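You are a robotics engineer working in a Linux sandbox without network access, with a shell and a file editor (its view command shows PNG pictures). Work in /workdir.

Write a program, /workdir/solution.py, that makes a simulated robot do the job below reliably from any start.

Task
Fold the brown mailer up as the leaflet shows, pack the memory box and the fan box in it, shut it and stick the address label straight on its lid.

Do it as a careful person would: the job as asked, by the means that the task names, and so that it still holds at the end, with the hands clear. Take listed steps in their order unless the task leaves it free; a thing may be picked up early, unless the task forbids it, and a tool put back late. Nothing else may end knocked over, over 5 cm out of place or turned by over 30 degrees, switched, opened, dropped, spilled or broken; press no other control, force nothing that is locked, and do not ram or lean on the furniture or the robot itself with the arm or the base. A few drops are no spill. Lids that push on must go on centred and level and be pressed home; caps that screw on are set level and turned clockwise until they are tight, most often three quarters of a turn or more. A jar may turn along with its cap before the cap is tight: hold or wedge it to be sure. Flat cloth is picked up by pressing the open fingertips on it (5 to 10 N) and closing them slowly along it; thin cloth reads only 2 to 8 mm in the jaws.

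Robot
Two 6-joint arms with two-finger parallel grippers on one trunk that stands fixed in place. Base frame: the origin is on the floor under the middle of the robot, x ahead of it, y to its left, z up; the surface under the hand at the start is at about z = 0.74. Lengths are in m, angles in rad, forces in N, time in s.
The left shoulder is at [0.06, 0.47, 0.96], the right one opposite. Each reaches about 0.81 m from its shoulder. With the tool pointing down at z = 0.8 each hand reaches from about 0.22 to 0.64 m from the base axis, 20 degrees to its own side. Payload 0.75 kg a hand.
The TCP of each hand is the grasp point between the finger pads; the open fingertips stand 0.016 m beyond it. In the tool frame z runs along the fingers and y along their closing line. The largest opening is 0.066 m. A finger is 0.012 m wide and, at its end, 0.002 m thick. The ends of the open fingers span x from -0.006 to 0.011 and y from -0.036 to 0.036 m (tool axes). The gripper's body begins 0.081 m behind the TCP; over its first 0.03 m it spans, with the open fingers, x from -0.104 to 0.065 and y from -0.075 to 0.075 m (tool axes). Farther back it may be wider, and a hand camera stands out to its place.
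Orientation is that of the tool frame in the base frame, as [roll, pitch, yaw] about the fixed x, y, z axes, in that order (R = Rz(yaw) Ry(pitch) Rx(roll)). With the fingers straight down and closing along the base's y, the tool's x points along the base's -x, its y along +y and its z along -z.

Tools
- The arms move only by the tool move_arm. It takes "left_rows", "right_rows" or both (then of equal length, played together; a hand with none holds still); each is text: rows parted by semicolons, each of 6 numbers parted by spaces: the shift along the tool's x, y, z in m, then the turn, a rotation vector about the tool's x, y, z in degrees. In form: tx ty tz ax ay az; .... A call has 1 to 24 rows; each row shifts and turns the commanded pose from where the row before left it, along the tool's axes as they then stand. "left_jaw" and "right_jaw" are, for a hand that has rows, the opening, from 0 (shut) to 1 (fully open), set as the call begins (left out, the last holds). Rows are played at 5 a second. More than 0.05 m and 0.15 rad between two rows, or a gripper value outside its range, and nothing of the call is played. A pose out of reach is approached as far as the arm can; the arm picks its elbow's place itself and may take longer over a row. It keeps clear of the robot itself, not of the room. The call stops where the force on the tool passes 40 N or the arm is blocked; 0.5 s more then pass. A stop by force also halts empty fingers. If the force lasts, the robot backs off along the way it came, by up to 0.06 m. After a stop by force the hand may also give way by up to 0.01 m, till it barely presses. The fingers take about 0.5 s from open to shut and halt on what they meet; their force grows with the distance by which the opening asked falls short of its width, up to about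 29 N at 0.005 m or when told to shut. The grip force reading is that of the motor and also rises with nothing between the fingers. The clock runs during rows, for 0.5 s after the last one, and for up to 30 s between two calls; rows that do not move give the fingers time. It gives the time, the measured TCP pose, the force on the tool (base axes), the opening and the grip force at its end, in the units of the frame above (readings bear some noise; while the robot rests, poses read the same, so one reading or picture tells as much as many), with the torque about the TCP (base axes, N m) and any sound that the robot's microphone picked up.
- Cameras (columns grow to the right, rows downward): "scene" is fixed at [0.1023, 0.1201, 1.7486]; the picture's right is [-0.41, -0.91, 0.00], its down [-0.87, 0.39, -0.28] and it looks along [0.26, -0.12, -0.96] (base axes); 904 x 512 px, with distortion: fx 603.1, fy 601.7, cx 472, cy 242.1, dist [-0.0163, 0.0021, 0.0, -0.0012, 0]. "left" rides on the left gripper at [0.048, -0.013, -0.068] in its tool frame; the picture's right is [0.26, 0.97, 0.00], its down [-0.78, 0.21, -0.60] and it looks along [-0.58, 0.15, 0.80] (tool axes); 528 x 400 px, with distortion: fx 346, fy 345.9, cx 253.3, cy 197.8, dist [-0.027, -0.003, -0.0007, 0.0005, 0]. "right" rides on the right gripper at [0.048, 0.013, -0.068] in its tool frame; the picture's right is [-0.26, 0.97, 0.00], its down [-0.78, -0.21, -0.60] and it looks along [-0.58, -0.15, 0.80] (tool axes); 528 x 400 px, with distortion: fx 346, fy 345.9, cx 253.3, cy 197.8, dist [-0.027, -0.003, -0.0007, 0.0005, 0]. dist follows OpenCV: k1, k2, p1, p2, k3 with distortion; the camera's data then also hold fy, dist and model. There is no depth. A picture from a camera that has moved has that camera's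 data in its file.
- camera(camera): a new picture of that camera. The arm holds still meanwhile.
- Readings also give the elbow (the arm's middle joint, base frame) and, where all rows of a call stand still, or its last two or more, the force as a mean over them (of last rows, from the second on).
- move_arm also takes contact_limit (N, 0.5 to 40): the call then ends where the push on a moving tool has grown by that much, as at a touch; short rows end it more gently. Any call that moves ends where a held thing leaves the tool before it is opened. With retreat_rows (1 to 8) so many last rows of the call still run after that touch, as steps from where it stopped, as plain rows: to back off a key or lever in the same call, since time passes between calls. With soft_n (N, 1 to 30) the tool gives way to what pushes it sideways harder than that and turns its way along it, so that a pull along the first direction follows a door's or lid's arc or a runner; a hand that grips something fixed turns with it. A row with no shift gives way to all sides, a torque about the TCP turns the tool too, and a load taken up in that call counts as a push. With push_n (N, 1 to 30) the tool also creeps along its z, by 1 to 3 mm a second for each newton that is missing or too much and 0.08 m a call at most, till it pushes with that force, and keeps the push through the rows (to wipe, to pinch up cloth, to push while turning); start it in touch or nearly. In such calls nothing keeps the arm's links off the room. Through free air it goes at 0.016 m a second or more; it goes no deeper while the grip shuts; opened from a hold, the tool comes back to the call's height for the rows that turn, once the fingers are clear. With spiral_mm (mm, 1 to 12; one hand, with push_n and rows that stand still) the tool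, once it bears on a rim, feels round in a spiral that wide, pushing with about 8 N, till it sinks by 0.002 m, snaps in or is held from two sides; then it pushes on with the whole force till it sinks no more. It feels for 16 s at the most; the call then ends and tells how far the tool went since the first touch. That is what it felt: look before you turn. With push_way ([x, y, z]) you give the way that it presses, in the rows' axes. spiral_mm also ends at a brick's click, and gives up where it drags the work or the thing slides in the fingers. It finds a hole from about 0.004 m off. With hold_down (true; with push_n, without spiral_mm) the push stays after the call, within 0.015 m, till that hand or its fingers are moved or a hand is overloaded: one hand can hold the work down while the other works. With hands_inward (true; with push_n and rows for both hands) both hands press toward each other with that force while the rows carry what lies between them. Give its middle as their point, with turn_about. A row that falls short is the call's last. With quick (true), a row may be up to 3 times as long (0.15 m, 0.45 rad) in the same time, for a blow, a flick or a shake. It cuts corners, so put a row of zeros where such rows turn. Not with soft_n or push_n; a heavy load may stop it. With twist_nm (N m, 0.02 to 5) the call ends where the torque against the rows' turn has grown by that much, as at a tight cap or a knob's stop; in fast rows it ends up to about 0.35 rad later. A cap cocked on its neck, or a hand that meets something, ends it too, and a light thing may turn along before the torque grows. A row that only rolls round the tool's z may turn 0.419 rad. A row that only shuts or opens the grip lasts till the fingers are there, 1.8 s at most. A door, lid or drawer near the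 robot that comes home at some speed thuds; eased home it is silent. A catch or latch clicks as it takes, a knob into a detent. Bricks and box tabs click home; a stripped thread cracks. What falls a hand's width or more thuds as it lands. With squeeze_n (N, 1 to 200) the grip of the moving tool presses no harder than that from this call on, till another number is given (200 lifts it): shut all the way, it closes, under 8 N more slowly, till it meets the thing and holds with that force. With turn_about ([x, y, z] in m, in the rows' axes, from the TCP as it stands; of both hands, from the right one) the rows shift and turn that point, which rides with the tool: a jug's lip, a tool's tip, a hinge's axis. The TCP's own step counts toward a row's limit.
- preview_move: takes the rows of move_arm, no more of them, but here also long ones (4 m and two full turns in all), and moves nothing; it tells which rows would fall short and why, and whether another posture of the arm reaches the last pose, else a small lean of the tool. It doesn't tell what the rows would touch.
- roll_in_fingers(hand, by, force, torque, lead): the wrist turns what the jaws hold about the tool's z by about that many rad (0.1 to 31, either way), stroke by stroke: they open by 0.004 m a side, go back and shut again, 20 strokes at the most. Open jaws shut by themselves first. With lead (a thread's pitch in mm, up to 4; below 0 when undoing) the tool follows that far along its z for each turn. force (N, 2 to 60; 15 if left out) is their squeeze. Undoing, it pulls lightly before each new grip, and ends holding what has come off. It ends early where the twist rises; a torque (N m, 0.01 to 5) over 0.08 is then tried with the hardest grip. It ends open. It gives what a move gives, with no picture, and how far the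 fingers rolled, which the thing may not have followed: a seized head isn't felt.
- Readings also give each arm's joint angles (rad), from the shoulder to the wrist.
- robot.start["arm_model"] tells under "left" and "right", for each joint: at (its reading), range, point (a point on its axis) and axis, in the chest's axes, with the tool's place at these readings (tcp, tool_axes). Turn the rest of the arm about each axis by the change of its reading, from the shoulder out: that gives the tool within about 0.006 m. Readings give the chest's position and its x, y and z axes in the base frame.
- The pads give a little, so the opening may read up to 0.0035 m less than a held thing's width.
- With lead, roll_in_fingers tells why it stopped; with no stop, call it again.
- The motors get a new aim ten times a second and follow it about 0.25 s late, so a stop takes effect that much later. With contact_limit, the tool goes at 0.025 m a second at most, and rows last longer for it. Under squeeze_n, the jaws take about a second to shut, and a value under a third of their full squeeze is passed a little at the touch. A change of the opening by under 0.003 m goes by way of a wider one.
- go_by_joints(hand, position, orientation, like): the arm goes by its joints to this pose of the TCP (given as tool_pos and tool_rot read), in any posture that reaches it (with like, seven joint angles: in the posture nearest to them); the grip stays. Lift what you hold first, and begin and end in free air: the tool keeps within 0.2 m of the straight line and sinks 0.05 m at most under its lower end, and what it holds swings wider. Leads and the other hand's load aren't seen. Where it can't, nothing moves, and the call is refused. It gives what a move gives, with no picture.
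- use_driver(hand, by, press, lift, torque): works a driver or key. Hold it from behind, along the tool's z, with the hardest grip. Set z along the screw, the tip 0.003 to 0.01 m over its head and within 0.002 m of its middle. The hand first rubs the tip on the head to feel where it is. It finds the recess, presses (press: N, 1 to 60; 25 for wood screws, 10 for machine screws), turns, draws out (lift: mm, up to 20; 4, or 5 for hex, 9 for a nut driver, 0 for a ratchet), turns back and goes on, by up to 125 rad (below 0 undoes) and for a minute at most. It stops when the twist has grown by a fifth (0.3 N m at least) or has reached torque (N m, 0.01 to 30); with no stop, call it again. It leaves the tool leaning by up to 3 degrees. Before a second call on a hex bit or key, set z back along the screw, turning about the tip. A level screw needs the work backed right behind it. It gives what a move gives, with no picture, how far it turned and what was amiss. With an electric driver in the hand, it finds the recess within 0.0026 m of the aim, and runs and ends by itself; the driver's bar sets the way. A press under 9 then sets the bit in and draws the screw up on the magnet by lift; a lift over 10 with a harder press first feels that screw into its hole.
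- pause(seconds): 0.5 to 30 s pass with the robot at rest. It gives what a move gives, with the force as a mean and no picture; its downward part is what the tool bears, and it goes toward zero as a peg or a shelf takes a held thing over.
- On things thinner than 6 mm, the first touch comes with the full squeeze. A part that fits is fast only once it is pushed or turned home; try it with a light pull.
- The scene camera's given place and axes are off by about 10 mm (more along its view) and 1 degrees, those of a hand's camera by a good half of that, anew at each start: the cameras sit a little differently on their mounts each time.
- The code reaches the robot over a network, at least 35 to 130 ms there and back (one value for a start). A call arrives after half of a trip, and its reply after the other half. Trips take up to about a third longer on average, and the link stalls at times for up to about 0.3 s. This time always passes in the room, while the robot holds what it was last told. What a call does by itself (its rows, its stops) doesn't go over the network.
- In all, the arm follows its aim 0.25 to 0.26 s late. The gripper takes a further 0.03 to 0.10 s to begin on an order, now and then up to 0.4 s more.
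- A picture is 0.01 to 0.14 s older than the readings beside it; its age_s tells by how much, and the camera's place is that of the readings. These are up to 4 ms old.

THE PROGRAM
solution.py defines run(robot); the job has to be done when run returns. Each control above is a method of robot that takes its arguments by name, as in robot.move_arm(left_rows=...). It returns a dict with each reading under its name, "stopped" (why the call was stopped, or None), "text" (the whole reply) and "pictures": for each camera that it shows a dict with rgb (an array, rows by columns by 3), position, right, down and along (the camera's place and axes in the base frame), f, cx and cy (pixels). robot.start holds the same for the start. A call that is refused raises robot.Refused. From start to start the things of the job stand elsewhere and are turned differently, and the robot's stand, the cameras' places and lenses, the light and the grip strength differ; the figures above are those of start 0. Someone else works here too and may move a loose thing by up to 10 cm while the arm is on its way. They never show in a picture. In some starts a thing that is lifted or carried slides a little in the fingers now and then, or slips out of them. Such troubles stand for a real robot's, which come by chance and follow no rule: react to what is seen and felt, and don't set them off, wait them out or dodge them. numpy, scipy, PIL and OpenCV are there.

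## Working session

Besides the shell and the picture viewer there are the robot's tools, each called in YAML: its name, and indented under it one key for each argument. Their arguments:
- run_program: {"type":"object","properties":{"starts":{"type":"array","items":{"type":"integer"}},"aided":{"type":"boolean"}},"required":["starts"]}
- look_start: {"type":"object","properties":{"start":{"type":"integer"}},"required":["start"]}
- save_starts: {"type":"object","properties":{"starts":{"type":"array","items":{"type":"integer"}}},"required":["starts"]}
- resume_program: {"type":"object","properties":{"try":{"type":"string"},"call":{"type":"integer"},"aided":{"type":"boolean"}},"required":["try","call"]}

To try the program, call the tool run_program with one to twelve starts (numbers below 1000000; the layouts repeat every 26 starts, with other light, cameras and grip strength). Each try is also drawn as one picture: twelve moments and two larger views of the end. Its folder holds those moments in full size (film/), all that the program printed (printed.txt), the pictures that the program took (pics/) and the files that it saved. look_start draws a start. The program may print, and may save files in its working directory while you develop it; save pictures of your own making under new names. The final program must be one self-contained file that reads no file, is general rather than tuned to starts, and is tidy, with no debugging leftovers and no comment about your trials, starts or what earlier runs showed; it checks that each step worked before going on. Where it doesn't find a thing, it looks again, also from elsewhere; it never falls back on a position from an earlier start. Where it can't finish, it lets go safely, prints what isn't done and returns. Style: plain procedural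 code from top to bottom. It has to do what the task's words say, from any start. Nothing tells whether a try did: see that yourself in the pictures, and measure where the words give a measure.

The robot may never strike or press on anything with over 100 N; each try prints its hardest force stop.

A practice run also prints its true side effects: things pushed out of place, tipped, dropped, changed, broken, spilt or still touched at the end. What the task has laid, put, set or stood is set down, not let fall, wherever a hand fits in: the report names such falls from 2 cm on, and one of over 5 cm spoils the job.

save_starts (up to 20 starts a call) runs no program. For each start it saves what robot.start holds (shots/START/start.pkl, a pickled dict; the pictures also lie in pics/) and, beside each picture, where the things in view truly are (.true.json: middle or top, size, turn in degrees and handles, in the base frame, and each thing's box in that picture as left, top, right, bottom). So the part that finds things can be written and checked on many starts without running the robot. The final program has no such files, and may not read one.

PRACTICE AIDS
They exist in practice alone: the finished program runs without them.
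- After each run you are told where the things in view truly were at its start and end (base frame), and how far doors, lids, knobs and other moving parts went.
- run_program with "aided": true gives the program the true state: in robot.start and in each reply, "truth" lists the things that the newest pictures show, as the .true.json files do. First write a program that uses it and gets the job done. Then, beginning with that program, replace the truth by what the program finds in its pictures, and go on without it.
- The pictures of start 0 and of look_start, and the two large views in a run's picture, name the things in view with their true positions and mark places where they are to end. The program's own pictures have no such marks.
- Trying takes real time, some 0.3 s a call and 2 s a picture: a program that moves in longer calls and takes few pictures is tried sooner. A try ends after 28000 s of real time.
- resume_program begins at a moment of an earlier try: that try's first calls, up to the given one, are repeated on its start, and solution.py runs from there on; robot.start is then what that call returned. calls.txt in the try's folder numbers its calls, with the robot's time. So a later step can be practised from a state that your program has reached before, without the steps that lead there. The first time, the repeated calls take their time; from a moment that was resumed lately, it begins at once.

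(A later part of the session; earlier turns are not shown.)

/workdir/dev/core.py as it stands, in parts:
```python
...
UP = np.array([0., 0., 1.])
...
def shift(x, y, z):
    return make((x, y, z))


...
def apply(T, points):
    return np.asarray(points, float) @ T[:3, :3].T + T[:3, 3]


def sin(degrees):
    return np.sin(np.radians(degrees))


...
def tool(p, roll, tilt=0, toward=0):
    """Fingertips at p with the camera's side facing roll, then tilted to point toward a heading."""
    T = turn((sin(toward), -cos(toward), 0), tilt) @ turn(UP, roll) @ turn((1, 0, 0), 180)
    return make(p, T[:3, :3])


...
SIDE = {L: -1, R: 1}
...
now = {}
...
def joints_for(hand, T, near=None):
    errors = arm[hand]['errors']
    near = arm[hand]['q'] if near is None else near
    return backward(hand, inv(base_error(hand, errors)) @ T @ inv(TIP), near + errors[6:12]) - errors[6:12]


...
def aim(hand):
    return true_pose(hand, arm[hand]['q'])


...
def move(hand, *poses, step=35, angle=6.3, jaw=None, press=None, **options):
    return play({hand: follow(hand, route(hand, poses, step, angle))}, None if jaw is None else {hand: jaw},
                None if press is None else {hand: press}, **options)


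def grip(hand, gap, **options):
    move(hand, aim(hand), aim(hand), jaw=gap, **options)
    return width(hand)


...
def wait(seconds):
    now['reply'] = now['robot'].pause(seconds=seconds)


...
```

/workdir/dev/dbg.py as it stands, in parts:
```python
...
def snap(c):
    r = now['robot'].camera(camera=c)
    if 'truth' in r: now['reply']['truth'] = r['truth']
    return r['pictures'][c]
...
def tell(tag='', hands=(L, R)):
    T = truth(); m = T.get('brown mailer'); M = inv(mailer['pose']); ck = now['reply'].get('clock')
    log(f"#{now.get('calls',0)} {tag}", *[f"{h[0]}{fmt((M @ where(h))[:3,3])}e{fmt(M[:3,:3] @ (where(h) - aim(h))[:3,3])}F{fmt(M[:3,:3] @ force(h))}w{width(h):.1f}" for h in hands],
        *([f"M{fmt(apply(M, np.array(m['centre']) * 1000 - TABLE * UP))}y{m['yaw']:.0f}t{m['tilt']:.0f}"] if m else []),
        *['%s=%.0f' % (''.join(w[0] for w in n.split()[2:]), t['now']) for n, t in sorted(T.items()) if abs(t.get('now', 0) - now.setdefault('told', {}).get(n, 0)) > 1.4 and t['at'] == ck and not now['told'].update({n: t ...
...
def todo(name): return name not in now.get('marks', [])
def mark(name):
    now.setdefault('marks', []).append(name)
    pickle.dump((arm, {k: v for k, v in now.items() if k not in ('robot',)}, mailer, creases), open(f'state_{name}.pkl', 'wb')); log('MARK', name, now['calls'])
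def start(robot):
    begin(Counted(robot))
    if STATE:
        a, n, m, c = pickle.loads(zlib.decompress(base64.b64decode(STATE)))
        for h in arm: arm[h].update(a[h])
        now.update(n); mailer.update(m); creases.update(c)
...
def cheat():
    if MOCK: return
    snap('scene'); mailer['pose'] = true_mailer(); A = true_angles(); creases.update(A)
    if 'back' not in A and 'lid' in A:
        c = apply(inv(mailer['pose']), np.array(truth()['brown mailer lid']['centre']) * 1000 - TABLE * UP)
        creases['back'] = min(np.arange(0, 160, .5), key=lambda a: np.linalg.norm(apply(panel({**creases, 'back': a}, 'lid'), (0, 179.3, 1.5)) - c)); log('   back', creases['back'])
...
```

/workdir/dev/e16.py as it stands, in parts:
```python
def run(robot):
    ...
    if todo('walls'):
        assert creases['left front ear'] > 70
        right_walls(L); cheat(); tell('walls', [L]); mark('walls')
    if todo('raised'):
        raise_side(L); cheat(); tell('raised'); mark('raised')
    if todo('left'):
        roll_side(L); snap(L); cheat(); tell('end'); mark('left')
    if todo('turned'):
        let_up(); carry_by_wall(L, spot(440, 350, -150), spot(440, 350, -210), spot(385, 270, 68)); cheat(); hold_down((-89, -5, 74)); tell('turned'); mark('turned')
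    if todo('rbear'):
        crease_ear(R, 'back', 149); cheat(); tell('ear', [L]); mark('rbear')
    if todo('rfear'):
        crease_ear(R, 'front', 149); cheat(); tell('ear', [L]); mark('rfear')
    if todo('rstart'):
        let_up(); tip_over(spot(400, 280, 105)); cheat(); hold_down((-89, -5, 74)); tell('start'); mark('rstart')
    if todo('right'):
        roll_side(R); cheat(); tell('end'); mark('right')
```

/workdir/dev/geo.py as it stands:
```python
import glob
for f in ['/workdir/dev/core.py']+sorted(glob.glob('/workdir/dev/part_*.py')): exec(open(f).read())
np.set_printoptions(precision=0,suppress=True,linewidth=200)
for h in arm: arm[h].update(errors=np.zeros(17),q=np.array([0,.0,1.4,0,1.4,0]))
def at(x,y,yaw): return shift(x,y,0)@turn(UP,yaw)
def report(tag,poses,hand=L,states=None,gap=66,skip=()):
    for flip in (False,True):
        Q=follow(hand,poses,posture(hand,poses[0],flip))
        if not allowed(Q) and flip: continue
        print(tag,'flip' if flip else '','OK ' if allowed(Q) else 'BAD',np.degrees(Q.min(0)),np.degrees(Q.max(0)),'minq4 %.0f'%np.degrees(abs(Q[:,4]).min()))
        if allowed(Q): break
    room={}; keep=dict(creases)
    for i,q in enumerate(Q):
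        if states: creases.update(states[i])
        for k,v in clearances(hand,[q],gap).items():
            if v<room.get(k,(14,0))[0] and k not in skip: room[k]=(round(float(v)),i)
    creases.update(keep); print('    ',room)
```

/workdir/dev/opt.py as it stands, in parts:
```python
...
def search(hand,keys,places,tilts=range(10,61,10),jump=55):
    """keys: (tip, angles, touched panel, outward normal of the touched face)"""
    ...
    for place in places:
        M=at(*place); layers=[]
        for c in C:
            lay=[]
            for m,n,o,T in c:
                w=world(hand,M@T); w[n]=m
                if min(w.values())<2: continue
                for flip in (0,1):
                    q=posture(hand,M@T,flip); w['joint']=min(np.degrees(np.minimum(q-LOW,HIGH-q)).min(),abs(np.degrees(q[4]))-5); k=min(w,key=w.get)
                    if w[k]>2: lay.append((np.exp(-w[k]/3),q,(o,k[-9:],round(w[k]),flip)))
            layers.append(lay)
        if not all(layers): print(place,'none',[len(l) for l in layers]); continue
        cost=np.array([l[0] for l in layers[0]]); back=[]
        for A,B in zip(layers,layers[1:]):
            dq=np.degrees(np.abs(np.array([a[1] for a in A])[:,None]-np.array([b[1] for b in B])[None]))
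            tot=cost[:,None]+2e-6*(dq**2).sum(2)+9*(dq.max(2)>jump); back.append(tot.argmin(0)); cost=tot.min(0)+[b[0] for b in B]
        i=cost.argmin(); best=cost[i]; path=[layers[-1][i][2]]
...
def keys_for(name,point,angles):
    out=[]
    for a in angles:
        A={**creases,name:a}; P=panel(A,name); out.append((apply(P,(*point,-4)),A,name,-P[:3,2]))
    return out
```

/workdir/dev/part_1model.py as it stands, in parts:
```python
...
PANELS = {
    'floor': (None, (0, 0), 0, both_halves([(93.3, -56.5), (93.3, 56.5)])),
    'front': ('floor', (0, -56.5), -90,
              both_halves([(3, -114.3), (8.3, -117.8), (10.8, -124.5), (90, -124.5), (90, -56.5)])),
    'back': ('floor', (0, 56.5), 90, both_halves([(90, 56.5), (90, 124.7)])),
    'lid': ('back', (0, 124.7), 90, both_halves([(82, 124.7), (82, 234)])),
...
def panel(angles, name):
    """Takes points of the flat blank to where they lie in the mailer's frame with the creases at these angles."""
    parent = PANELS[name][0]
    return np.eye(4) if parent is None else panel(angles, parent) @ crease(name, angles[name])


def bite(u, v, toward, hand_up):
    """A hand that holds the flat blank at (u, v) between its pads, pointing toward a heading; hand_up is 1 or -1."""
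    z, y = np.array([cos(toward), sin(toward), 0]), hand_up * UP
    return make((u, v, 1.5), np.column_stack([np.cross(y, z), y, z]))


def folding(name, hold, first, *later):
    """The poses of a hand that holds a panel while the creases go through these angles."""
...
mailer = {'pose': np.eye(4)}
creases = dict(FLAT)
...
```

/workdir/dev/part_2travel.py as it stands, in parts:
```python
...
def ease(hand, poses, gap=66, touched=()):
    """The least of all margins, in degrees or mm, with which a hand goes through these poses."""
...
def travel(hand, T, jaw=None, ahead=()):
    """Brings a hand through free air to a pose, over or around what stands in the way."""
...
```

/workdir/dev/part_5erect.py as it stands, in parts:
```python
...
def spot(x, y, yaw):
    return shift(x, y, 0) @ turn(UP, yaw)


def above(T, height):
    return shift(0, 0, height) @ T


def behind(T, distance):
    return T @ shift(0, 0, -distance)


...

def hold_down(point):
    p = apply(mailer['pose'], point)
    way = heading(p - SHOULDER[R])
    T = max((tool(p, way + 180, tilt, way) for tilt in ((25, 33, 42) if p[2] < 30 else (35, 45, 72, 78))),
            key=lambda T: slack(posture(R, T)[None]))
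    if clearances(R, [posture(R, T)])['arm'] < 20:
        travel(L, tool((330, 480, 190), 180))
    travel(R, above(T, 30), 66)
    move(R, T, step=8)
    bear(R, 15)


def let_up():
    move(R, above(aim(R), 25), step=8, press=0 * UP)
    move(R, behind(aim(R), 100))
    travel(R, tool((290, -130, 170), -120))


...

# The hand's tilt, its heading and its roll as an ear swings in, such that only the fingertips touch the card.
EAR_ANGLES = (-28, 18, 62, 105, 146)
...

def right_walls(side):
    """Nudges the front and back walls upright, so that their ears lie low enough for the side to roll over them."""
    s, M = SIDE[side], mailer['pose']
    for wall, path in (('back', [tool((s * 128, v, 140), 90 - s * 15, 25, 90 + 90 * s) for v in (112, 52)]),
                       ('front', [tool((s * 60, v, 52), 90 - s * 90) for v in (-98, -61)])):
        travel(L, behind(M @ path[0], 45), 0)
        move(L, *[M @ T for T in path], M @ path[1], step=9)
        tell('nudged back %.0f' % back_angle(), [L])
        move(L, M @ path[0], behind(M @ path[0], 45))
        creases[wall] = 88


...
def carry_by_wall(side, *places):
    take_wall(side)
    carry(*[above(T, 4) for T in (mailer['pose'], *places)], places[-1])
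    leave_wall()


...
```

```bash
cd /workdir
cat > /tmp/o1.py <<'E'
exec(open('/workdir/dev/opt.py').read())
w=sys.argv[1]; A=(-10,28,66,105,146)
for s in SIDE: creases.update({s+' outer':90,s+' top':90,s+' inner':90,s+' back ear':90,s+' front ear':90})
creases.update({'front':86,'back':90})
if w=='back': search(L,keys_for('right wing',(131,188),A),[(385,270,68)],tilts=range(10,81,10),jump=45)
else:
    creases['right wing']=85; search(L,keys_for('left wing',(-131,188),A),[(380,260,-100),(380,260,-112),(380,260,-90)],tilts=range(10,81,10),jump=45)
E
(python3 /tmp/o1.py back > /tmp/ob.txt &  python3 /tmp/o1.py front > /tmp/of.txt; wait); cat /tmp/ob.txt; echo; cat /tmp/of.txt
```

```text
Traceback (most recent call last):
  File "/tmp/o1.py", line 7, in <module>
    creases['right wing']=85; search(L,keys_for('left wing',(-131,188),A),[(380,260,-100),(380,260,-112),(380,260,-90)],tilts=range(10,81,10),jump=45)
                              ~~~~~~^^^^^^^^^^^^^^^^^^^^^^^^^^^^^^^^^^^^^^^^^^^^^^^^^^^^^^^^^^^^^^^^^^^^^^^^^^^^^^^^^^^^^^^^^^^^^^^^^^^^^^^^^^^^^^^^^^
  File "<string>", line 37, in search
  File "<string>", line 322, in posture
  File "<string>", line 322, in <lambda>
  File "<string>", line 164, in follow
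  File "<string>", line 152, in joints_for
ValueError: matmul: Input operand 1 does not have enough dimensions (has 0, gufunc core with signature (n?,k),(k,m?)->(n?,m?) requires 1)
Traceback (most recent call last):
  File "/tmp/o1.py", line 5, in <module>
    if w=='back': search(L,keys_for('right wing',(131,188),A),[(385,270,68)],tilts=range(10,81,10),jump=45)
                  ~~~~~~^^^^^^^^^^^^^^^^^^^^^^^^^^^^^^^^^^^^^^^^^^^^^^^^^^^^^^^^^^^^^^^^^^^^^^^^^^^^^^^^^^^
  File "<string>", line 37, in search
  File "<string>", line 322, in posture
  File "<string>", line 322, in <lambda>
  File "<string>", line 164, in follow
  File "<string>", line 152, in joints_for
ValueError: matmul: Input operand 1 does not have enough dimensions (has 0, gufunc core with signature (n?,k),(k,m?)->(n?,m?) requires 1)
```

```bash
cd /workdir && cat >> dev/geo.py <<'E'
def posture2(hand,T,flip=False):
    q=joints_for(hand,T)
    if (q[4]<0)!=flip: q=q*[1,1,1,1,-1,1]+[0,0,0,np.pi,0,np.pi]
    return joints_for(hand,T,(q+np.pi)%(2*np.pi)-np.pi)
E
sed -i 's/posture(hand,M@T,flip)/posture2(hand,M@T,flip)/' dev/opt.py; sed -i 's/posture(hand,poses\[0\],flip)/posture2(hand,poses[0],flip)/' dev/geo.py
(python3 /tmp/o1.py back > /tmp/ob.txt &  python3 /tmp/o1.py front > /tmp/of.txt; wait); cat /tmp/ob.txt; echo; cat /tmp/of.txt
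```

```text
(385, 270, 68) 19.6 (80,210,320)joint36 (80,210,320)speaker29 (80,210,320)speaker36 (80,195,300)joint33 (80,180,280)lid25

(380, 260, -100) 16.5 (40,330,300)left wing19 (40,330,300)joint34 (50,330,300)joint30 (60,345,320)joint36 (70,0,340)lid31
(380, 260, -112) 11.4 (30,330,60)far12 (50,345,60)far24 (50,345,60)joint31 (60,345,60)joint28 (80,0,80)lid25
(380, 260, -90) 16.9 (50,330,180)left wing23 (50,330,180)joint34 (60,330,180)joint31 (70,345,180)joint37 (80,0,200)lid25
```

```bash
cd /workdir && python3 - <<'E'
p='dev/part_5erect.py'; s=open(p).read()
a=s.index("# The hand's tilt, its heading"); b=s.index("def right_walls")
s=s[:a]+'''# For each ear and wing: the point that is pushed, and the hand's tilt, heading and roll at each of
# the SWING angles, such that only the fingertips touch the card.
SWING = (-28, 18, 62, 105, 146)
PUSHES = {
    'left front ear': ((-133, -74), (36, 39, 41, 43, 48), (72, 58, 40, 20, 0), (235, 222, 207, 192, 176)),
    'left back ear': ((-133, 74), (43, 45, 43, 42, 41), (-56, -35, -10, 8, 24), (150, 160, 172, 187, 200)),
    'right front ear': ((133, -74), (22, 36, 40, 40, 48), (125, 162, 165, 165, 178), (60, 60, 60, 60, 70)),
    'right back ear': ((133, 74), (50, 50, 50, 48, 41), (225, 210, 180, 150, 123), (160, 138, 102, 82, 80)),
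    'left wing': ((-130, 188), (40, 42, 50, 60, 70), (-30, -30, -28, -15, 0), (300, 300, 303, 320, 340)),
    'right wing': ((130, 188), (78, 78, 78, 78, 78), (210, 210, 208, 195, 180), (320, 320, 317, 300, 280))}


def push_round(name, angle):
    """Pushes an ear or a wing so far past square that it springs back to square."""
    point, *hand = PUSHES[name]

    def at(a):
        tip = apply(panel({**creases, 'front': 90, 'back': 90, name: a}, name), (*point, -4))
        tilt, toward, roll = (np.interp(a, SWING, values) for values in hand)
        return mailer['pose'] @ tool(tip, roll, tilt, toward)

    path = [at(a) for a in np.linspace(creases[name] - 14, angle, 20)]
    travel(L, behind(path[0], 60), 0, path)
    move(L, *path, step=15)
    tell(name, [L])
    wait(8)
    move(L, *[at(a) for a in np.linspace(angle, 68, 8)])
    move(L, behind(aim(L), 70))
    creases[name] = 87


'''+s[b:]
open(p,'w').write(s)
open('dev/part_7shut.py','w').write('''

# ---------------------------------------------------------------- shutting the lid

def crease_tuck():
    def poses(hold, first, last):
        return [mailer['pose'] @ T for T in folding('tuck', hold, {**creases, 'tuck': first}, {'tuck': last})]

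    holds = [bite(-56, 277, toward, up) for toward in (-20, -32, -45) for up in (1, -1)]
    hold = max(holds, key=lambda hold: ease(L, poses(hold, 0, 100)[::6], 3, PANELS))
    path = poses(hold, 0, 100)
    travel(L, behind(path[0], 55), 40, path)
    move(L, path[0], step=12)
    grip(L, 0)
    tell('tuck held', [L])
    move(L, *path)
    tell('tuck bent', [L])
    wait(7)
    move(L, *poses(hold, 100, 58))
    grip(L, 16)
    move(L, behind(aim(L), 55))
    creases['tuck'] = 58


def shut_lid():
    """One open finger keeps the tuck flap bent in while the other presses the lid down."""
    M = mailer['pose']

    def at(lid, tuck):
        tip = apply(panel({**creases, 'lid': lid, 'tuck': tuck}, 'tuck'), (0, 279, 0))
        lean = max(-5, lid - np.degrees(np.arccos((45 * sin(tuck) + 2) / 66)))
        return M @ tool(tip, 0, lean, 90) @ shift(0, -33, 0)

    lid, tuck = creases['lid'], creases['tuck']
    stages = [(lid, tuck - 8), (15, 76), (42, 82), (54, 116), (65, 110)]
    travel(L, above(at(*stages[0]), 30), 66)
    for a, b in zip(stages, stages[1:]):
        move(L, *[at(*stage) for stage in np.linspace(a, b, 8)], step=12)
        tell(b, [L])
    snap(L); mark('tucked')
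    move(L, M @ tool((0, 6, 70), 0, -8, 90) @ shift(0, 33, 0), step=3, angle=3)
    tell('down', [L])
    wait(8)
    move(L, above(aim(L), 40), step=5)
    creases.update({'lid': 90, 'tuck': 90, 'left wing': 90, 'right wing': 90})
''')
import re
p='dev/e16.py'; s=open(p).read()
s=re.sub(r"crease_ear\((\w), '(\w+)'",lambda m:"push_round('%s %s ear'"%({'L':'left','R':'right'}[m[1]],m[2]),s)
s+="""    if todo('rwing'):
        push_round('right wing', 152); cheat(); tell('wing'); mark('rwing')
    if todo('p5'):
        let_up(); carry_by_wall(L, spot(390, 340, 110), spot(390, 340, 215), spot(380, 260, -100)); cheat(); tell('p5'); mark('p5')
    if todo('lwing'):
        hold_down((91, -18, 74)); push_round('left wing', 152); cheat(); tell('wing'); mark('lwing')
    if todo('tuck'):
        crease_tuck(); cheat(); tell('tuck'); mark('tuck')
    if todo('shut'):
        move(R, above(aim(R), 15), press=0 * UP); hold_down((91, -42, 74), 14); shut_lid(); let_up(); snap(L); cheat(); tell('shut'); mark('shut')
"""
s=s.replace("hold_down((91, -18, 74))","hold_down((91, -18, 74), 50)")
open(p,'w').write(s)
E
sed -i 's/def hold_down(point):/def hold_down(point, gap=66):/; s/travel(R, above(T, 30), 66)/travel(R, above(T, 30), gap)/' dev/part_5erect.py
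dev/b e16 && FROM=14 python3 dev/mock.py 0 && dev/b e16 039_start0 right
```

```text
19:05:46
['right'] l ['push_round'] {'right wing': 0}
['right'] l ['push_round'] {'right wing': 0}
['rwing'] l ['take_wall', 'carry_by_wall'] {'left front ear': 0, 'left outer': 1, 'left top': 1}
['rwing'] l ['carry', 'carry_by_wall'] {'front': 0, 'lid': 0, 'tuck': 0, 'left inner': 1, 'right outer': 0, 'right inner': 0, 'right wing': 0, 'limit': array([131.,  35.,  48., 161.,  59., -19.])}
/solution.py", line 932, in play
    return _play2(joints, *a, **k)
  File "/workdir/solution.py", line 903, in play
    return _play(joints, *a, **k)
  File "/workdir/solution.py", line 255, in play
    raise Failed('the %s arm does not reach' % hand)
<run_path>.Failed: the left arm does not reach

106,-2,30)e(-17,3,-44)F(1,0,0)w66.0 M(-29,2,1)y-90t0
MARK right 180
#183 right wing l(42,27,143)e(-0,-2,10)F(-0,0,0)w0.0 M(-29,2,1)y-90t0
#186 wing l(171,42,155)e(5,-2,8)F(-0,0,0)w0.0 r(-106,-2,30)e(-17,3,-44)F(1,0,0)w66.0 M(-29,2,1)y-90t0
MARK rwing 186
NOT ALLOWED left [401.1 361.6  49. ] [ 17.7  14.9 126.2  -0.5  30.9 177.4]
```

```bash
cd /workdir && sed -i 's/carry_by_wall(L, spot(390, 340, 110), spot(390, 340, 215), spot(380, 260, -100))/move_tray(spot(390, 340, 110), spot(390, 340, 215), spot(380, 260, -100), roll=0)/' dev/e16.py; dev/b e16 && FROM=15 python3 dev/mock.py 0 && dev/b e16 039_start0 right
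```

```text
19:09:23
['rwing'] l ['travel', 'move_tray'] {'wrist': 536}
['rwing'] l ['grip', 'move_tray'] {'front': 1}
['rwing'] l ['carry', 'move_tray'] {'front': 0, 'back': 0, 'lid': 0, 'tuck': 0, 'right front ear': 0, 'right back ear': 0, 'right outer': 0, 'right inner': 0, 'right wing': 0}
['p5'] r ['hold_down'] {'right top': 0, 'right inner': 0}
['p5'] r ['bear', 'hold_down'] {'right top': 0, 'right inner': 0}
['p5'] l ['travel', 'push_round'] {'wrist': 546}
['p5'] l ['push_round'] {'left wing': 0, 'wrist': 539}
['lwing'] l ['grip', 'crease_tuck'] {'tuck': 0}
['lwing'] l ['crease_tuck'] {'tuck': 0}
['tuck'] r ['hold_down'] {'right outer': 1, 'right top': 0}
['tuck'] r ['bear', 'hold_down'] {'right outer': 1, 'right top': 0}
['tuck'] l ['shut_lid'] {'tuck': 0}
['tuck'] l ['shut_lid'] {'tuck': 0}
['tuck'] l ['shut_lid'] {'tuck': 1}
['tucked'] l ['shut_lid'] {'lid': 1}
['tucked'] l ['shut_lid'] {'tuck': 0}
mock ok 549 s 4 pictures
19:09:34runs/039_start0/state_right.pkl counter 216 clock 460.3 [['209', '460.3', 's', 'move_arm'], ['210', '460.3', 's', 'camera']]
```

resume_program:
  try: "039_start0"
  call: 209
  aided: true

```text
start 0: the program ran to its end; ended at 610 s after 58 calls; force stops 0; side effects: mailer flap is still touched; picture: runs/040_start0/film.png
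truly, at the start (base frame, m): brown mailer middle [0.372, 0.244, 0.741], turned -90.0 degrees; memory box middle [0.349, -0.075, 0.748], turned 179.0 degrees; brown mailer inside top [0.376, 0.244, 0.743], turned -90.0 degrees; fan box middle [0.486, -0.017, 0.751], turned 91.0 degrees; address label middle [0.357, -0.228, 0.815], turned -115.0 degrees; brown mailer back wall middle [0.463, 0.244, 0.741], turned to -0.0 degrees (shut 90.0, open 0.0); brown mailer right back ear middle [0.462, 0.129, 0.741], turned to 0.0 degrees (shut 90.0, open 0.0); brown mailer lid middle [0.552, 0.244, 0.741], turned to -0.0 degrees (shut 90.0, open 0.0); brown mailer left back ear middle [0.461, 0.359, 0.741], turned to 0.0 degrees (shut 90.0, open 0.0); brown mailer right outer wall middle [0.373, 0.116, 0.741], turned to -0.0 degrees (shut 90.0, open 0.0); brown mailer right inner wall middle [0.373, 0.042, 0.741], turned to 0.0 degrees (shut 90.0, open 0.0); brown mailer left outer wall middle [0.372, 0.371, 0.741], turned to -0.0 degrees (shut 90.0, open 0.0); brown mailer front wall middle [0.282, 0.243, 0.741], turned to 0.0 degrees (shut 90.0, open 0.0); label feeder middle [0.381, -0.24, 0.777], turned -115.0 degrees; brown mailer right lid wing middle [0.552, 0.137, 0.741], turned to 0.0 degrees (shut 90.0, open 0.0); brown mailer left lid wing middle [0.551, 0.351, 0.741], turned to 0.0 degrees (shut 90.0, open 0.0)
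truly, at the end (base frame, m): brown mailer middle [0.359, 0.279, 0.741], turned -83.0 degrees; memory box middle [0.349, -0.075, 0.748], turned 179.0 degrees; fan box middle [0.486, -0.017, 0.751], turned 91.0 degrees; address label middle [0.357, -0.228, 0.815], turned -115.0 degrees; brown mailer tuck flap middle [0.31, 0.273, 0.864], turned to 81.5 degrees (shut 90.0, open 0.0); brown mailer lid middle [0.373, 0.28, 0.846], turned to 46.6 degrees (shut 90.0, open 0.0); brown mailer right lid wing middle [0.366, 0.196, 0.828], turned to 88.2 degrees (shut 90.0, open 0.0); brown mailer front wall middle [0.3, 0.272, 0.775], turned to 85.5 degrees (shut 90.0, open 0.0); brown mailer left wall top middle [0.349, 0.368, 0.809], turned to 90.5 degrees (shut 90.0, open 0.0); brown mailer left lid wing middle [0.362, 0.387, 0.847], turned to -2.8 degrees (shut 90.0, open 0.0); brown mailer right wall top middle [0.369, 0.189, 0.81], turned to 89.4 degrees (shut 90.0, open 0.0); brown mailer back wall middle [0.414, 0.285, 0.776], turned to 91.1 degrees (shut 90.0, open 0.0); brown mailer left outer wall middle [0.348, 0.372, 0.776], turned to 89.6 degrees (shut 90.0, open 0.0); brown mailer right outer wall middle [0.37, 0.186, 0.776], turned to 89.6 degrees (shut 90.0, open 0.0); label feeder middle [0.381, -0.24, 0.777], turned -115.0 degrees; mailer leaflet middle [0.64, -0.133, 0.873], turned -91.0 degrees
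truly, parts that move: brown mailer back wall turns from 90 (shut) to 0 (open) degrees: -0 at the start, -0 to 91.1 on the way, 91.1 at the end; brown mailer right back ear turns from 90 (shut) to 0 (open) degrees: 0 at the start, 0 to 90 on the way, 89.7 at the end; brown mailer lid turns from 90 (shut) to 0 (open) degrees: -0 at the start, -3.6 to 65.7 on the way, 46.6 at the end; brown mailer left back ear turns from 90 (shut) to 0 (open) degrees: 0 at the start, 0 to 0 on the way, 0 at the end; brown mailer right outer wall turns from 90 (shut) to 0 (open) degrees: -0 at the start, -0 to 90.4 on the way, 89.6 at the end; brown mailer right inner wall turns from 90 (shut) to 0 (open) degrees: 0 at the start, 0 to 110.3 on the way, 90.1 at the end; brown mailer left outer wall turns from 90 (shut) to 0 (open) degrees: -0 at the start, -0 to 90.4 on the way, 89.6 at the end; brown mailer front wall turns from 90 (shut) to 0 (open) degrees: 0 at the start, 0 to 85.6 on the way, 85.5 at the end
```

```bash
cd /workdir && dev/r 3 0.9
```

```text
runs/040_start0 19:13:47
#219 right wing l(47,27,133)e(5,-2,-0)F(3,-6,-4)w0.0 M(-1,-1,2)y67t0 l=-4 rlw=146
#223 wing l(168,43,149)e(2,-1,2)F(-3,2,2)w0.0 r(-93,-3,72)e(-2,1,-2)F(-1,0,19)w66.1 M(0,0,2)y68t0 fw=86 l=-2 rlw=87
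MARK rwing 223
#234 carried l(-38,-58,40)e(-3,2,0)F(-4,-5,3)w2.0 M(-5,1,1)y-100t0
#237 p5 l(-32,-64,100)e(-2,0,1)F(-1,-0,-4)w20.1 r(404,-18,175)e(-1,4,5)F(-3,-0,-1)w66.1 M(-0,0,1)y-100t0
MARK p5 237
#242 left wing l(-55,34,134)e(-13,4,0)F(-6,-4,5)w0.0 M(-7,-18,1)y-88t0 llw=18 l=8 rbe=90 riw=90 rwt=90
#246 wing l(-124,108,176)e(-3,4,-1)F(1,-10,0)w0.0 r(100,-20,74)e(1,-1,0)F(-0,-1,20)w50.3 M(0,0,2)y-84t0 llw=8 l=2
MARK lwing 246
#249 tuck held l(-57,50,221)e(-1,2,-1)F(-2,1,3)w1.7 M(0,0,1)y-84t0
#250 tuck bent l(-56,6,171)e(-0,-2,1)F(1,-4,7)w1.7 M(1,2,1)y-84t0 l=5 tf=96
   back 91.0
#255 tuck l(-110,-4,209)e(-2,1,-1)F(-0,3,-5)w16.0 r(98,-21,74)e(0,-1,0)F(0,0,19)w49.9 M(-0,0,2)y-84t0 l=1 tf=56
MARK tuck 255
#262 (15, 76) l(-1,18,176)e(-1,5,4)F(4,7,1)w65.9 M(-0,0,2)y-84t0 l=11 tf=77
#263 (42, 82) l(-0,-18,129)e(-0,6,6)F(3,5,3)w66.0 M(-0,0,1)y-84t0 llw=2 lwt=84 l=35 rlw=88 tf=89
#264 (54, 116) l(1,-4,93)e(1,6,2)F(-2,-4,5)w66.0 M(-0,0,1)y-84t0 lwt=88 l=47 tf=121
#265 (65, 110) l(-0,-9,84)e(-0,8,5)F(4,7,1)w66.0 M(-0,0,2)y-84t0 l=54
MARK tucked 266
#267 down l(1,-14,89)e(1,13,15)F(-9,-10,24)w66.0 M(-0,0,1)y-84t0 liw=89 llw=-15 lwt=90 l=65 tf=116
#274 shut l(-1,-22,116)e(-1,5,2)F(-1,0,-3)w65.9 r(396,-118,167)e(-1,0,-3)F(-0,0,-3)w14.1 M(-0,0,1)y-83t0 llw=-3 l=47 tf=82
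MARK shut 274
```

```bash
cd /workdir
sed -i 's/hold_down((91, -18, 74), 50)/hold_down((90, -3, 74), 30)/' dev/e16.py; sed -i 's/bear(R, 15)/bear(R, 18)/' dev/part_5erect.py; dev/b e16 040_start0 p5
```

```text
19:19:20runs/040_start0/state_p5.pkl counter 237 clock 521.3 [['229', '521.3', 's', 'move_arm'], ['230', '521.3', 's', 'camera']]
```

resume_program:
  try: "040_start0"
  call: 229
  aided: true

```text
start 0: the program ran to its end; ended at 609 s after 37 calls; force stops 0; side effects: mailer flap is still touched; picture: runs/041_start0/film.png
truly, at the start (base frame, m): brown mailer middle [0.372, 0.244, 0.741], turned -90.0 degrees; memory box middle [0.349, -0.075, 0.748], turned 179.0 degrees; brown mailer inside top [0.376, 0.244, 0.743], turned -90.0 degrees; fan box middle [0.486, -0.017, 0.751], turned 91.0 degrees; address label middle [0.357, -0.228, 0.815], turned -115.0 degrees; brown mailer back wall middle [0.463, 0.244, 0.741], turned to -0.0 degrees (shut 90.0, open 0.0); brown mailer right back ear middle [0.462, 0.129, 0.741], turned to 0.0 degrees (shut 90.0, open 0.0); brown mailer lid middle [0.552, 0.244, 0.741], turned to -0.0 degrees (shut 90.0, open 0.0); brown mailer left back ear middle [0.461, 0.359, 0.741], turned to 0.0 degrees (shut 90.0, open 0.0); brown mailer right outer wall middle [0.373, 0.116, 0.741], turned to -0.0 degrees (shut 90.0, open 0.0); brown mailer right inner wall middle [0.373, 0.042, 0.741], turned to 0.0 degrees (shut 90.0, open 0.0); brown mailer left outer wall middle [0.372, 0.371, 0.741], turned to -0.0 degrees (shut 90.0, open 0.0); brown mailer front wall middle [0.282, 0.243, 0.741], turned to 0.0 degrees (shut 90.0, open 0.0); label feeder middle [0.381, -0.24, 0.777], turned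 -115.0 degrees; brown mailer right lid wing middle [0.552, 0.137, 0.741], turned to 0.0 degrees (shut 90.0, open 0.0); brown mailer left lid wing middle [0.551, 0.351, 0.741], turned to 0.0 degrees (shut 90.0, open 0.0)
truly, at the end (base frame, m): brown mailer middle [0.385, 0.28, 0.741], turned -84.0 degrees; memory box middle [0.349, -0.075, 0.748], turned 179.0 degrees; fan box middle [0.486, -0.017, 0.751], turned 91.0 degrees; address label middle [0.357, -0.228, 0.815], turned -115.0 degrees; brown mailer tuck flap middle [0.317, 0.273, 0.863], turned to 38.9 degrees (shut 90.0, open 0.0); brown mailer lid middle [0.393, 0.281, 0.838], turned to 57.4 degrees (shut 90.0, open 0.0); brown mailer front wall middle [0.326, 0.274, 0.775], turned to 85.6 degrees (shut 90.0, open 0.0); brown mailer right lid wing middle [0.389, 0.197, 0.817], turned to 88.5 degrees (shut 90.0, open 0.0); brown mailer right wall top middle [0.394, 0.19, 0.81], turned to 82.8 degrees (shut 90.0, open 0.0); brown mailer left wall top middle [0.375, 0.37, 0.81], turned to 90.4 degrees (shut 90.0, open 0.0); brown mailer right inner wall middle [0.394, 0.194, 0.777], turned to 96.5 degrees (shut 90.0, open 0.0); brown mailer left lid wing middle [0.385, 0.387, 0.843], turned to -13.4 degrees (shut 90.0, open 0.0); brown mailer right outer wall middle [0.395, 0.187, 0.776], turned to 89.6 degrees (shut 90.0, open 0.0); brown mailer back wall middle [0.44, 0.286, 0.776], turned to 91.1 degrees (shut 90.0, open 0.0); brown mailer left outer wall middle [0.375, 0.373, 0.776], turned to 89.6 degrees (shut 90.0, open 0.0); label feeder middle [0.381, -0.24, 0.777], turned -115.0 degrees
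truly, parts that move: brown mailer back wall turns from 90 (shut) to 0 (open) degrees: -0 at the start, -0 to 91.1 on the way, 91.1 at the end; brown mailer right back ear turns from 90 (shut) to 0 (open) degrees: 0 at the start, 0 to 0 on the way, 0 at the end; brown mailer lid turns from 90 (shut) to 0 (open) degrees: -0 at the start, -3.6 to 85 on the way, 57.4 at the end; brown mailer left back ear turns from 90 (shut) to 0 (open) degrees: 0 at the start, 0 to 0 on the way, 0 at the end; brown mailer right outer wall turns from 90 (shut) to 0 (open) degrees: -0 at the start, -0 to 90.4 on the way, 89.6 at the end; brown mailer right inner wall turns from 90 (shut) to 0 (open) degrees: 0 at the start, 0 to 96.7 on the way, 96.5 at the end; brown mailer left outer wall turns from 90 (shut) to 0 (open) degrees: -0 at the start, -0 to 90.3 on the way, 89.6 at the end; brown mailer front wall turns from 90 (shut) to 0 (open) degrees: 0 at the start, 0 to 85.6 on the way, 85.6 at the end
```

```bash
cd /workdir && dev/r 3 0.9
```

```text
runs/041_start0 19:22:40
#242 left wing l(-49,33,137)e(-7,2,4)F(-2,-4,11)w0.0 M(7,-31,2)y-84t1 llw=2 l=1
#246 wing l(-140,116,177)e(-4,3,-1)F(-0,-9,0)w0.0 r(110,-10,9)e(23,-14,-65)F(0,1,-0)w30.1 M(0,0,1)y-84t0
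MARK lwing 246
#249 tuck held l(-57,53,221)e(-1,2,-1)F(-1,2,4)w1.9 M(0,0,2)y-84t0
#250 tuck bent l(-57,11,170)e(-1,0,0)F(1,-2,5)w1.9 M(0,31,3)y-84t2 l=16 tf=82
#255 tuck l(-107,-11,209)e(-1,2,-1)F(-0,3,-5)w15.9 r(113,-26,7)e(24,-15,-67)F(2,-0,2)w30.1 M(0,0,1)y-83t0 l=5 tf=48
MARK tuck 255
  !! 260 {'left hand out of reach, approached as far as the arm can': "row 4 (row 4: the arm would meet the robot's body; short by 0.006 m and 0.0 rad)"}
#262 (15, 76) l(3,14,181)e(3,1,9)F(3,6,4)w66.0 M(-10,3,1)y-84t0 tf=46
#263 (42, 82) l(4,-24,129)e(4,-0,6)F(4,5,1)w66.1 M(-8,24,1)y-84t0 llw=-6 lwt=89 l=51 rlw=88 tf=48
#264 (54, 116) l(4,-11,93)e(4,-1,2)F(-3,-5,4)w66.1 M(-9,33,1)y-83t0 llw=-18 l=69 tf=51
#265 (65, 110) l(4,-17,84)e(4,0,4)F(3,3,0)w66.1 M(-9,35,3)y-83t1 liw=90 l=73 tf=56
MARK tucked 266
#267 down l(4,-23,81)e(4,4,6)F(-4,-2,8)w66.1 M(-8,34,1)y-83t0 l=85 tf=39
#274 shut l(14,-47,118)e(3,3,3)F(0,0,-3)w66.1 r(398,-137,169)e(0,1,-1)F(-0,-0,-3)w13.8 M(0,0,1)y-84t0 llw=-13 l=57
MARK shut 274
```

```bash
cd /workdir
sed -i 's/hold_down((90, -3, 74), 30)/hold_down((80, -5, 74), 30); tell("held")/; s/hold_down((91, -42, 74), 14)/hold_down((81, -42, 74), 10)/; s/hold_down((-89, -5, 74))/hold_down((-80, -5, 74), 50)/g; s/shut_lid(); let_up();/shut_lid();/' dev/e16.py; sed -i 's/(35, 45, 72, 78)/(64, 69, 74)/' dev/part_5erect.py; sed -i "s/    snap(L); mark('tucked')/    snap(L); mark('tucked')\n    let_up()/" dev/part_7shut.py; dev/b e16 && FROM=16 python3 dev/mock.py 0 | grep -v "\] l"; dev/b e16 040_start0 p5
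```

```text
19:22:56
['p5'] r ['hold_down'] {'right top': 0, 'right inner': 0}
['p5'] r ['bear', 'hold_down'] {'right top': 0, 'right inner': 0}
['tuck'] r ['hold_down'] {'right outer': 0, 'right top': 0}
['tuck'] r ['bear', 'hold_down'] {'right outer': 0, 'right top': 0}
mock ok 549 s 4 pictures
19:23:08runs/040_start0/state_p5.pkl counter 237 clock 521.3 [['229', '521.3', 's', 'move_arm'], ['230', '521.3', 's', 'camera']]
```

resume_program:
  try: "040_start0"
  call: 229
  aided: true

```text
start 0: the program ran to its end; ended at 609 s after 37 calls; force stops 0; side effects: mailer flap is still touched; picture: runs/042_start0/film.png
truly, at the start (base frame, m): brown mailer middle [0.372, 0.244, 0.741], turned -90.0 degrees; memory box middle [0.349, -0.075, 0.748], turned 179.0 degrees; brown mailer inside top [0.376, 0.244, 0.743], turned -90.0 degrees; fan box middle [0.486, -0.017, 0.751], turned 91.0 degrees; address label middle [0.357, -0.228, 0.815], turned -115.0 degrees; brown mailer back wall middle [0.463, 0.244, 0.741], turned to -0.0 degrees (shut 90.0, open 0.0); brown mailer right back ear middle [0.462, 0.129, 0.741], turned to 0.0 degrees (shut 90.0, open 0.0); brown mailer lid middle [0.552, 0.244, 0.741], turned to -0.0 degrees (shut 90.0, open 0.0); brown mailer left back ear middle [0.461, 0.359, 0.741], turned to 0.0 degrees (shut 90.0, open 0.0); brown mailer right outer wall middle [0.373, 0.116, 0.741], turned to -0.0 degrees (shut 90.0, open 0.0); brown mailer right inner wall middle [0.373, 0.042, 0.741], turned to 0.0 degrees (shut 90.0, open 0.0); brown mailer left outer wall middle [0.372, 0.371, 0.741], turned to -0.0 degrees (shut 90.0, open 0.0); brown mailer front wall middle [0.282, 0.243, 0.741], turned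 to 0.0 degrees (shut 90.0, open 0.0); label feeder middle [0.381, -0.24, 0.777], turned -115.0 degrees; brown mailer right lid wing middle [0.552, 0.137, 0.741], turned to 0.0 degrees (shut 90.0, open 0.0); brown mailer left lid wing middle [0.551, 0.351, 0.741], turned to 0.0 degrees (shut 90.0, open 0.0)
truly, at the end (base frame, m): brown mailer middle [0.326, 0.272, 0.748], turned -98.0 degrees; memory box middle [0.349, -0.075, 0.748], turned 179.0 degrees; brown mailer inside top [0.33, 0.271, 0.749], turned -98.0 degrees; fan box middle [0.486, -0.017, 0.751], turned 91.0 degrees; address label middle [0.357, -0.228, 0.815], turned -115.0 degrees; brown mailer lid middle [0.387, 0.263, 0.864], turned to 6.2 degrees (shut 90.0, open 0.0); brown mailer tuck flap middle [0.359, 0.267, 0.931], turned to 65.6 degrees (shut 90.0, open 0.0); brown mailer left lid wing middle [0.374, 0.349, 0.864], turned to 87.2 degrees (shut 90.0, open 0.0); brown mailer right lid wing middle [0.351, 0.184, 0.864], turned to 85.7 degrees (shut 90.0, open 0.0); brown mailer back wall middle [0.385, 0.263, 0.775], turned to 91.1 degrees (shut 90.0, open 0.0); brown mailer left wall top middle [0.347, 0.36, 0.816], turned to 78.0 degrees (shut 90.0, open 0.0); brown mailer right wall top middle [0.321, 0.181, 0.815], turned to 94.1 degrees (shut 90.0, open 0.0); brown mailer left inner wall middle [0.343, 0.357, 0.784], turned to 101.3 degrees (shut 90.0, open 0.0); brown mailer front wall middle [0.272, 0.28, 0.788], turned to 85.6 degrees (shut 90.0, open 0.0); brown mailer left outer wall middle [0.343, 0.364, 0.782], turned to 89.7 degrees (shut 90.0, open 0.0); brown mailer left front ear middle [0.31, 0.365, 0.786], turned to 89.5 degrees (shut 90.0, open 0.0)
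truly, parts that move: brown mailer back wall turns from 90 (shut) to 0 (open) degrees: -0 at the start, -0 to 91.1 on the way, 91.1 at the end; brown mailer right back ear turns from 90 (shut) to 0 (open) degrees: 0 at the start, 0 to 0 on the way, 0 at the end; brown mailer lid turns from 90 (shut) to 0 (open) degrees: -0 at the start, -3.5 to 41.1 on the way, 6.2 at the end; brown mailer left back ear turns from 90 (shut) to 0 (open) degrees: 0 at the start, 0 to 0 on the way, 0 at the end; brown mailer right outer wall turns from 90 (shut) to 0 (open) degrees: -0 at the start, -0 to 90.4 on the way, 89.6 at the end; brown mailer right inner wall turns from 90 (shut) to 0 (open) degrees: 0 at the start, 0 to 96.7 on the way, 85.3 at the end; brown mailer left outer wall turns from 90 (shut) to 0 (open) degrees: -0 at the start, -0 to 89.7 on the way, 89.7 at the end; brown mailer front wall turns from 90 (shut) to 0 (open) degrees: 0 at the start, 0 to 85.6 on the way, 85.6 at the end
```

```bash
cd /workdir && dev/r 3 0.9
```

```text
runs/042_start0 19:34:44
#240 held l(-31,-65,102)e(-1,-0,3)F(-0,-1,-2)w19.9 r(82,-4,75)e(2,1,1)F(0,0,22)w30.0 M(-0,1,1)y-100t0 riw=95 rwt=85
#242 left wing l(-46,31,132)e(-4,0,-2)F(-1,-4,2)w0.2 M(-0,0,2)y-100t0 liw=101 llw=147 l=-4
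#246 wing l(-158,41,176)e(-4,3,-1)F(2,-8,2)w0.2 r(82,-5,75)e(2,1,1)F(1,0,23)w29.9 M(0,0,1)y-100t0 llw=87 l=-1
MARK lwing 246
#249 tuck held l(-56,57,224)e(-0,1,2)F(1,-2,3)w2.1 M(0,0,1)y-100t0
#250 tuck bent l(-57,12,173)e(-1,-1,1)F(1,-5,5)w2.1 M(0,0,1)y-100t0 tf=99
#255 tuck l(-103,-4,217)e(-2,1,-1)F(-1,3,-3)w16.0 r(84,-5,75)e(3,1,1)F(1,1,24)w29.9 M(0,0,1)y-100t0 tf=58
MARK tuck 255
#262 (15, 76) l(-2,16,176)e(-2,3,4)F(1,9,0)w65.6 M(1,0,3)y-100t1 l=12 riw=85 rwt=95 tf=77
#263 (42, 82) l(-1,-20,129)e(-1,3,6)F(2,7,3)w65.8 M(1,0,2)y-100t1 l=36 tf=86
#264 (54, 116) l(-1,-3,96)e(-1,7,5)F(-1,-2,7)w65.8 M(1,-1,1)y-99t0 l=41 tf=123
#265 (65, 110) l(-4,-7,89)e(-4,11,9)F(2,9,3)w65.8 M(-0,-5,2)y-97t0 rlw=88 tf=120
MARK tucked 266
#270 down l(-2,-6,93)e(-2,21,18)F(-3,-2,20)w65.8 M(6,-29,2)y-95t0 l=1 rlw=86 tf=85
#274 shut l(-8,32,114)e(-5,1,-0)F(-1,0,-4)w65.8 r(403,21,176)e(-0,1,6)F(-0,-0,-2)w10.0 M(0,0,8)y-98t6 l=6 tf=66
MARK shut 274
```

```bash
cd /workdir
sed -i 's/hold_down((81, -42, 74), 10)/hold_down((87, -12, 75), 30)/' dev/e16.py; dev/b e16 042_start0 tuck
```

```text
19:38:19runs/042_start0/state_tuck.pkl counter 255 clock 569.6 [['246', '569.6', 's', 'move_arm'], ['247', '569.6', 's', 'camera']]
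```

resume_program:
  try: "042_start0"
  call: 246
  aided: true

```text
start 0: the program ran to its end; ended at 608 s after 19 calls; force stops 0; side effects: mailer flap is still touched; picture: runs/043_start0/film.png
truly, at the start (base frame, m): brown mailer middle [0.372, 0.244, 0.741], turned -90.0 degrees; memory box middle [0.349, -0.075, 0.748], turned 179.0 degrees; brown mailer inside top [0.376, 0.244, 0.743], turned -90.0 degrees; fan box middle [0.486, -0.017, 0.751], turned 91.0 degrees; address label middle [0.357, -0.228, 0.815], turned -115.0 degrees; brown mailer back wall middle [0.463, 0.244, 0.741], turned to -0.0 degrees (shut 90.0, open 0.0); brown mailer right back ear middle [0.462, 0.129, 0.741], turned to 0.0 degrees (shut 90.0, open 0.0); brown mailer lid middle [0.552, 0.244, 0.741], turned to -0.0 degrees (shut 90.0, open 0.0); brown mailer left back ear middle [0.461, 0.359, 0.741], turned to 0.0 degrees (shut 90.0, open 0.0); brown mailer right outer wall middle [0.373, 0.116, 0.741], turned to -0.0 degrees (shut 90.0, open 0.0); brown mailer right inner wall middle [0.373, 0.042, 0.741], turned to 0.0 degrees (shut 90.0, open 0.0); brown mailer left outer wall middle [0.372, 0.371, 0.741], turned to -0.0 degrees (shut 90.0, open 0.0); brown mailer front wall middle [0.282, 0.243, 0.741], turned to 0.0 degrees (shut 90.0, open 0.0); label feeder middle [0.381, -0.24, 0.777], turned -115.0 degrees; brown mailer right lid wing middle [0.552, 0.137, 0.741], turned to 0.0 degrees (shut 90.0, open 0.0); brown mailer left lid wing middle [0.551, 0.351, 0.741], turned to 0.0 degrees (shut 90.0, open 0.0)
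truly, at the end (base frame, m): brown mailer middle [0.327, 0.268, 0.746], turned -96.0 degrees; memory box middle [0.349, -0.075, 0.748], turned 179.0 degrees; brown mailer inside top [0.331, 0.267, 0.747], turned -96.0 degrees; fan box middle [0.486, -0.017, 0.751], turned 91.0 degrees; address label middle [0.357, -0.228, 0.815], turned -115.0 degrees; brown mailer lid middle [0.387, 0.262, 0.864], turned to 4.0 degrees (shut 90.0, open 0.0); brown mailer tuck flap middle [0.359, 0.265, 0.932], turned to 64.8 degrees (shut 90.0, open 0.0); brown mailer left lid wing middle [0.371, 0.347, 0.864], turned to 87.2 degrees (shut 90.0, open 0.0); brown mailer left wall top middle [0.342, 0.357, 0.815], turned to 78.0 degrees (shut 90.0, open 0.0); brown mailer back wall middle [0.385, 0.262, 0.776], turned to 91.1 degrees (shut 90.0, open 0.0); brown mailer right lid wing middle [0.354, 0.179, 0.864], turned to 81.2 degrees (shut 90.0, open 0.0); brown mailer left inner wall middle [0.339, 0.354, 0.782], turned to 101.3 degrees (shut 90.0, open 0.0); brown mailer right wall top middle [0.324, 0.178, 0.814], turned to 93.8 degrees (shut 90.0, open 0.0); brown mailer left back ear middle [0.369, 0.354, 0.776], turned to 89.5 degrees (shut 90.0, open 0.0); brown mailer front wall middle [0.271, 0.274, 0.785], turned to 85.6 degrees (shut 90.0, open 0.0); brown mailer left outer wall middle [0.34, 0.361, 0.78], turned to 89.7 degrees (shut 90.0, open 0.0)
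truly, parts that move: brown mailer back wall turns from 90 (shut) to 0 (open) degrees: -0 at the start, -0 to 91.1 on the way, 91.1 at the end; brown mailer right back ear turns from 90 (shut) to 0 (open) degrees: 0 at the start, 0 to 0 on the way, 0 at the end; brown mailer lid turns from 90 (shut) to 0 (open) degrees: -0 at the start, -3.5 to 36.9 on the way, 4 at the end; brown mailer left back ear turns from 90 (shut) to 0 (open) degrees: 0 at the start, 0 to 89.5 on the way, 89.5 at the end; brown mailer right outer wall turns from 90 (shut) to 0 (open) degrees: -0 at the start, -0 to 90.4 on the way, 89.6 at the end; brown mailer right inner wall turns from 90 (shut) to 0 (open) degrees: 0 at the start, 0 to 96.7 on the way, 85.6 at the end; brown mailer left outer wall turns from 90 (shut) to 0 (open) degrees: -0 at the start, -0 to 89.7 on the way, 89.7 at the end; brown mailer front wall turns from 90 (shut) to 0 (open) degrees: 0 at the start, 0 to 85.6 on the way, 85.6 at the end
```

```bash
cd /workdir && dev/r 3 0.9
```

```text
runs/043_start0 19:42:31
#262 (15, 76) l(-2,16,176)e(-2,3,4)F(2,8,1)w65.8 M(1,0,2)y-99t0 l=12 riw=91 rlw=85 rwt=88 tf=77
#263 (42, 82) l(-2,-21,129)e(-2,3,6)F(1,7,2)w66.1 M(1,0,2)y-99t0 l=36 rlw=88 tf=86
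#264 (54, 116) l(-1,-1,98)e(-1,9,7)F(-2,-2,9)w66.1 M(1,0,1)y-99t0 tf=123
#265 (65, 110) l(-4,-5,90)e(-4,12,10)F(-1,9,4)w66.1 M(-1,-7,1)y-95t0 riw=86 rwt=94 tf=118
MARK tucked 266
#270 down l(-5,-7,93)e(-5,19,19)F(-5,-3,21)w66.1 M(8,-31,2)y-92t0 l=-1 rlw=81 tf=91
#274 shut l(-10,31,114)e(-4,2,-0)F(-1,-0,-5)w65.5 r(400,6,176)e(1,1,6)F(-1,1,-3)w30.2 M(0,0,6)y-96t5 l=4 tf=65
MARK shut 274
```

```bash
cd /workdir && ls runs/043_start0/film runs/043_start0/pics; cat > dev/e17.py <<'E'
def run(robot):
    start(robot); M = mailer['pose']
    snap(R); snap('scene'); now['told'] = {}; tell('now')
    move(R, above(aim(R), 25), step=8, press=0 * UP); move(R, behind(aim(R), 60)); snap(R); tell('free')
E
dev/b e17 043_start0 tucked
```

```text
runs/043_start0/film:
00_520s.png
01_520s.png
02_548s.png
03_548s.png
04_548s.png
05_580s.png
06_580s.png
07_608s.png
08_608s.png
09_608s.png
10_608s.png
11_608s.png

runs/043_start0/pics:
317_left.json
317_left.png
324_left.json
324_left.png
325_scene.json
325_scene.png
19:45:28runs/043_start0/state_tucked.pkl counter 266 clock 589.7 [['256', '589.7', 's', 'move_arm'], ['257', '589.7', 's', 'camera']]
```

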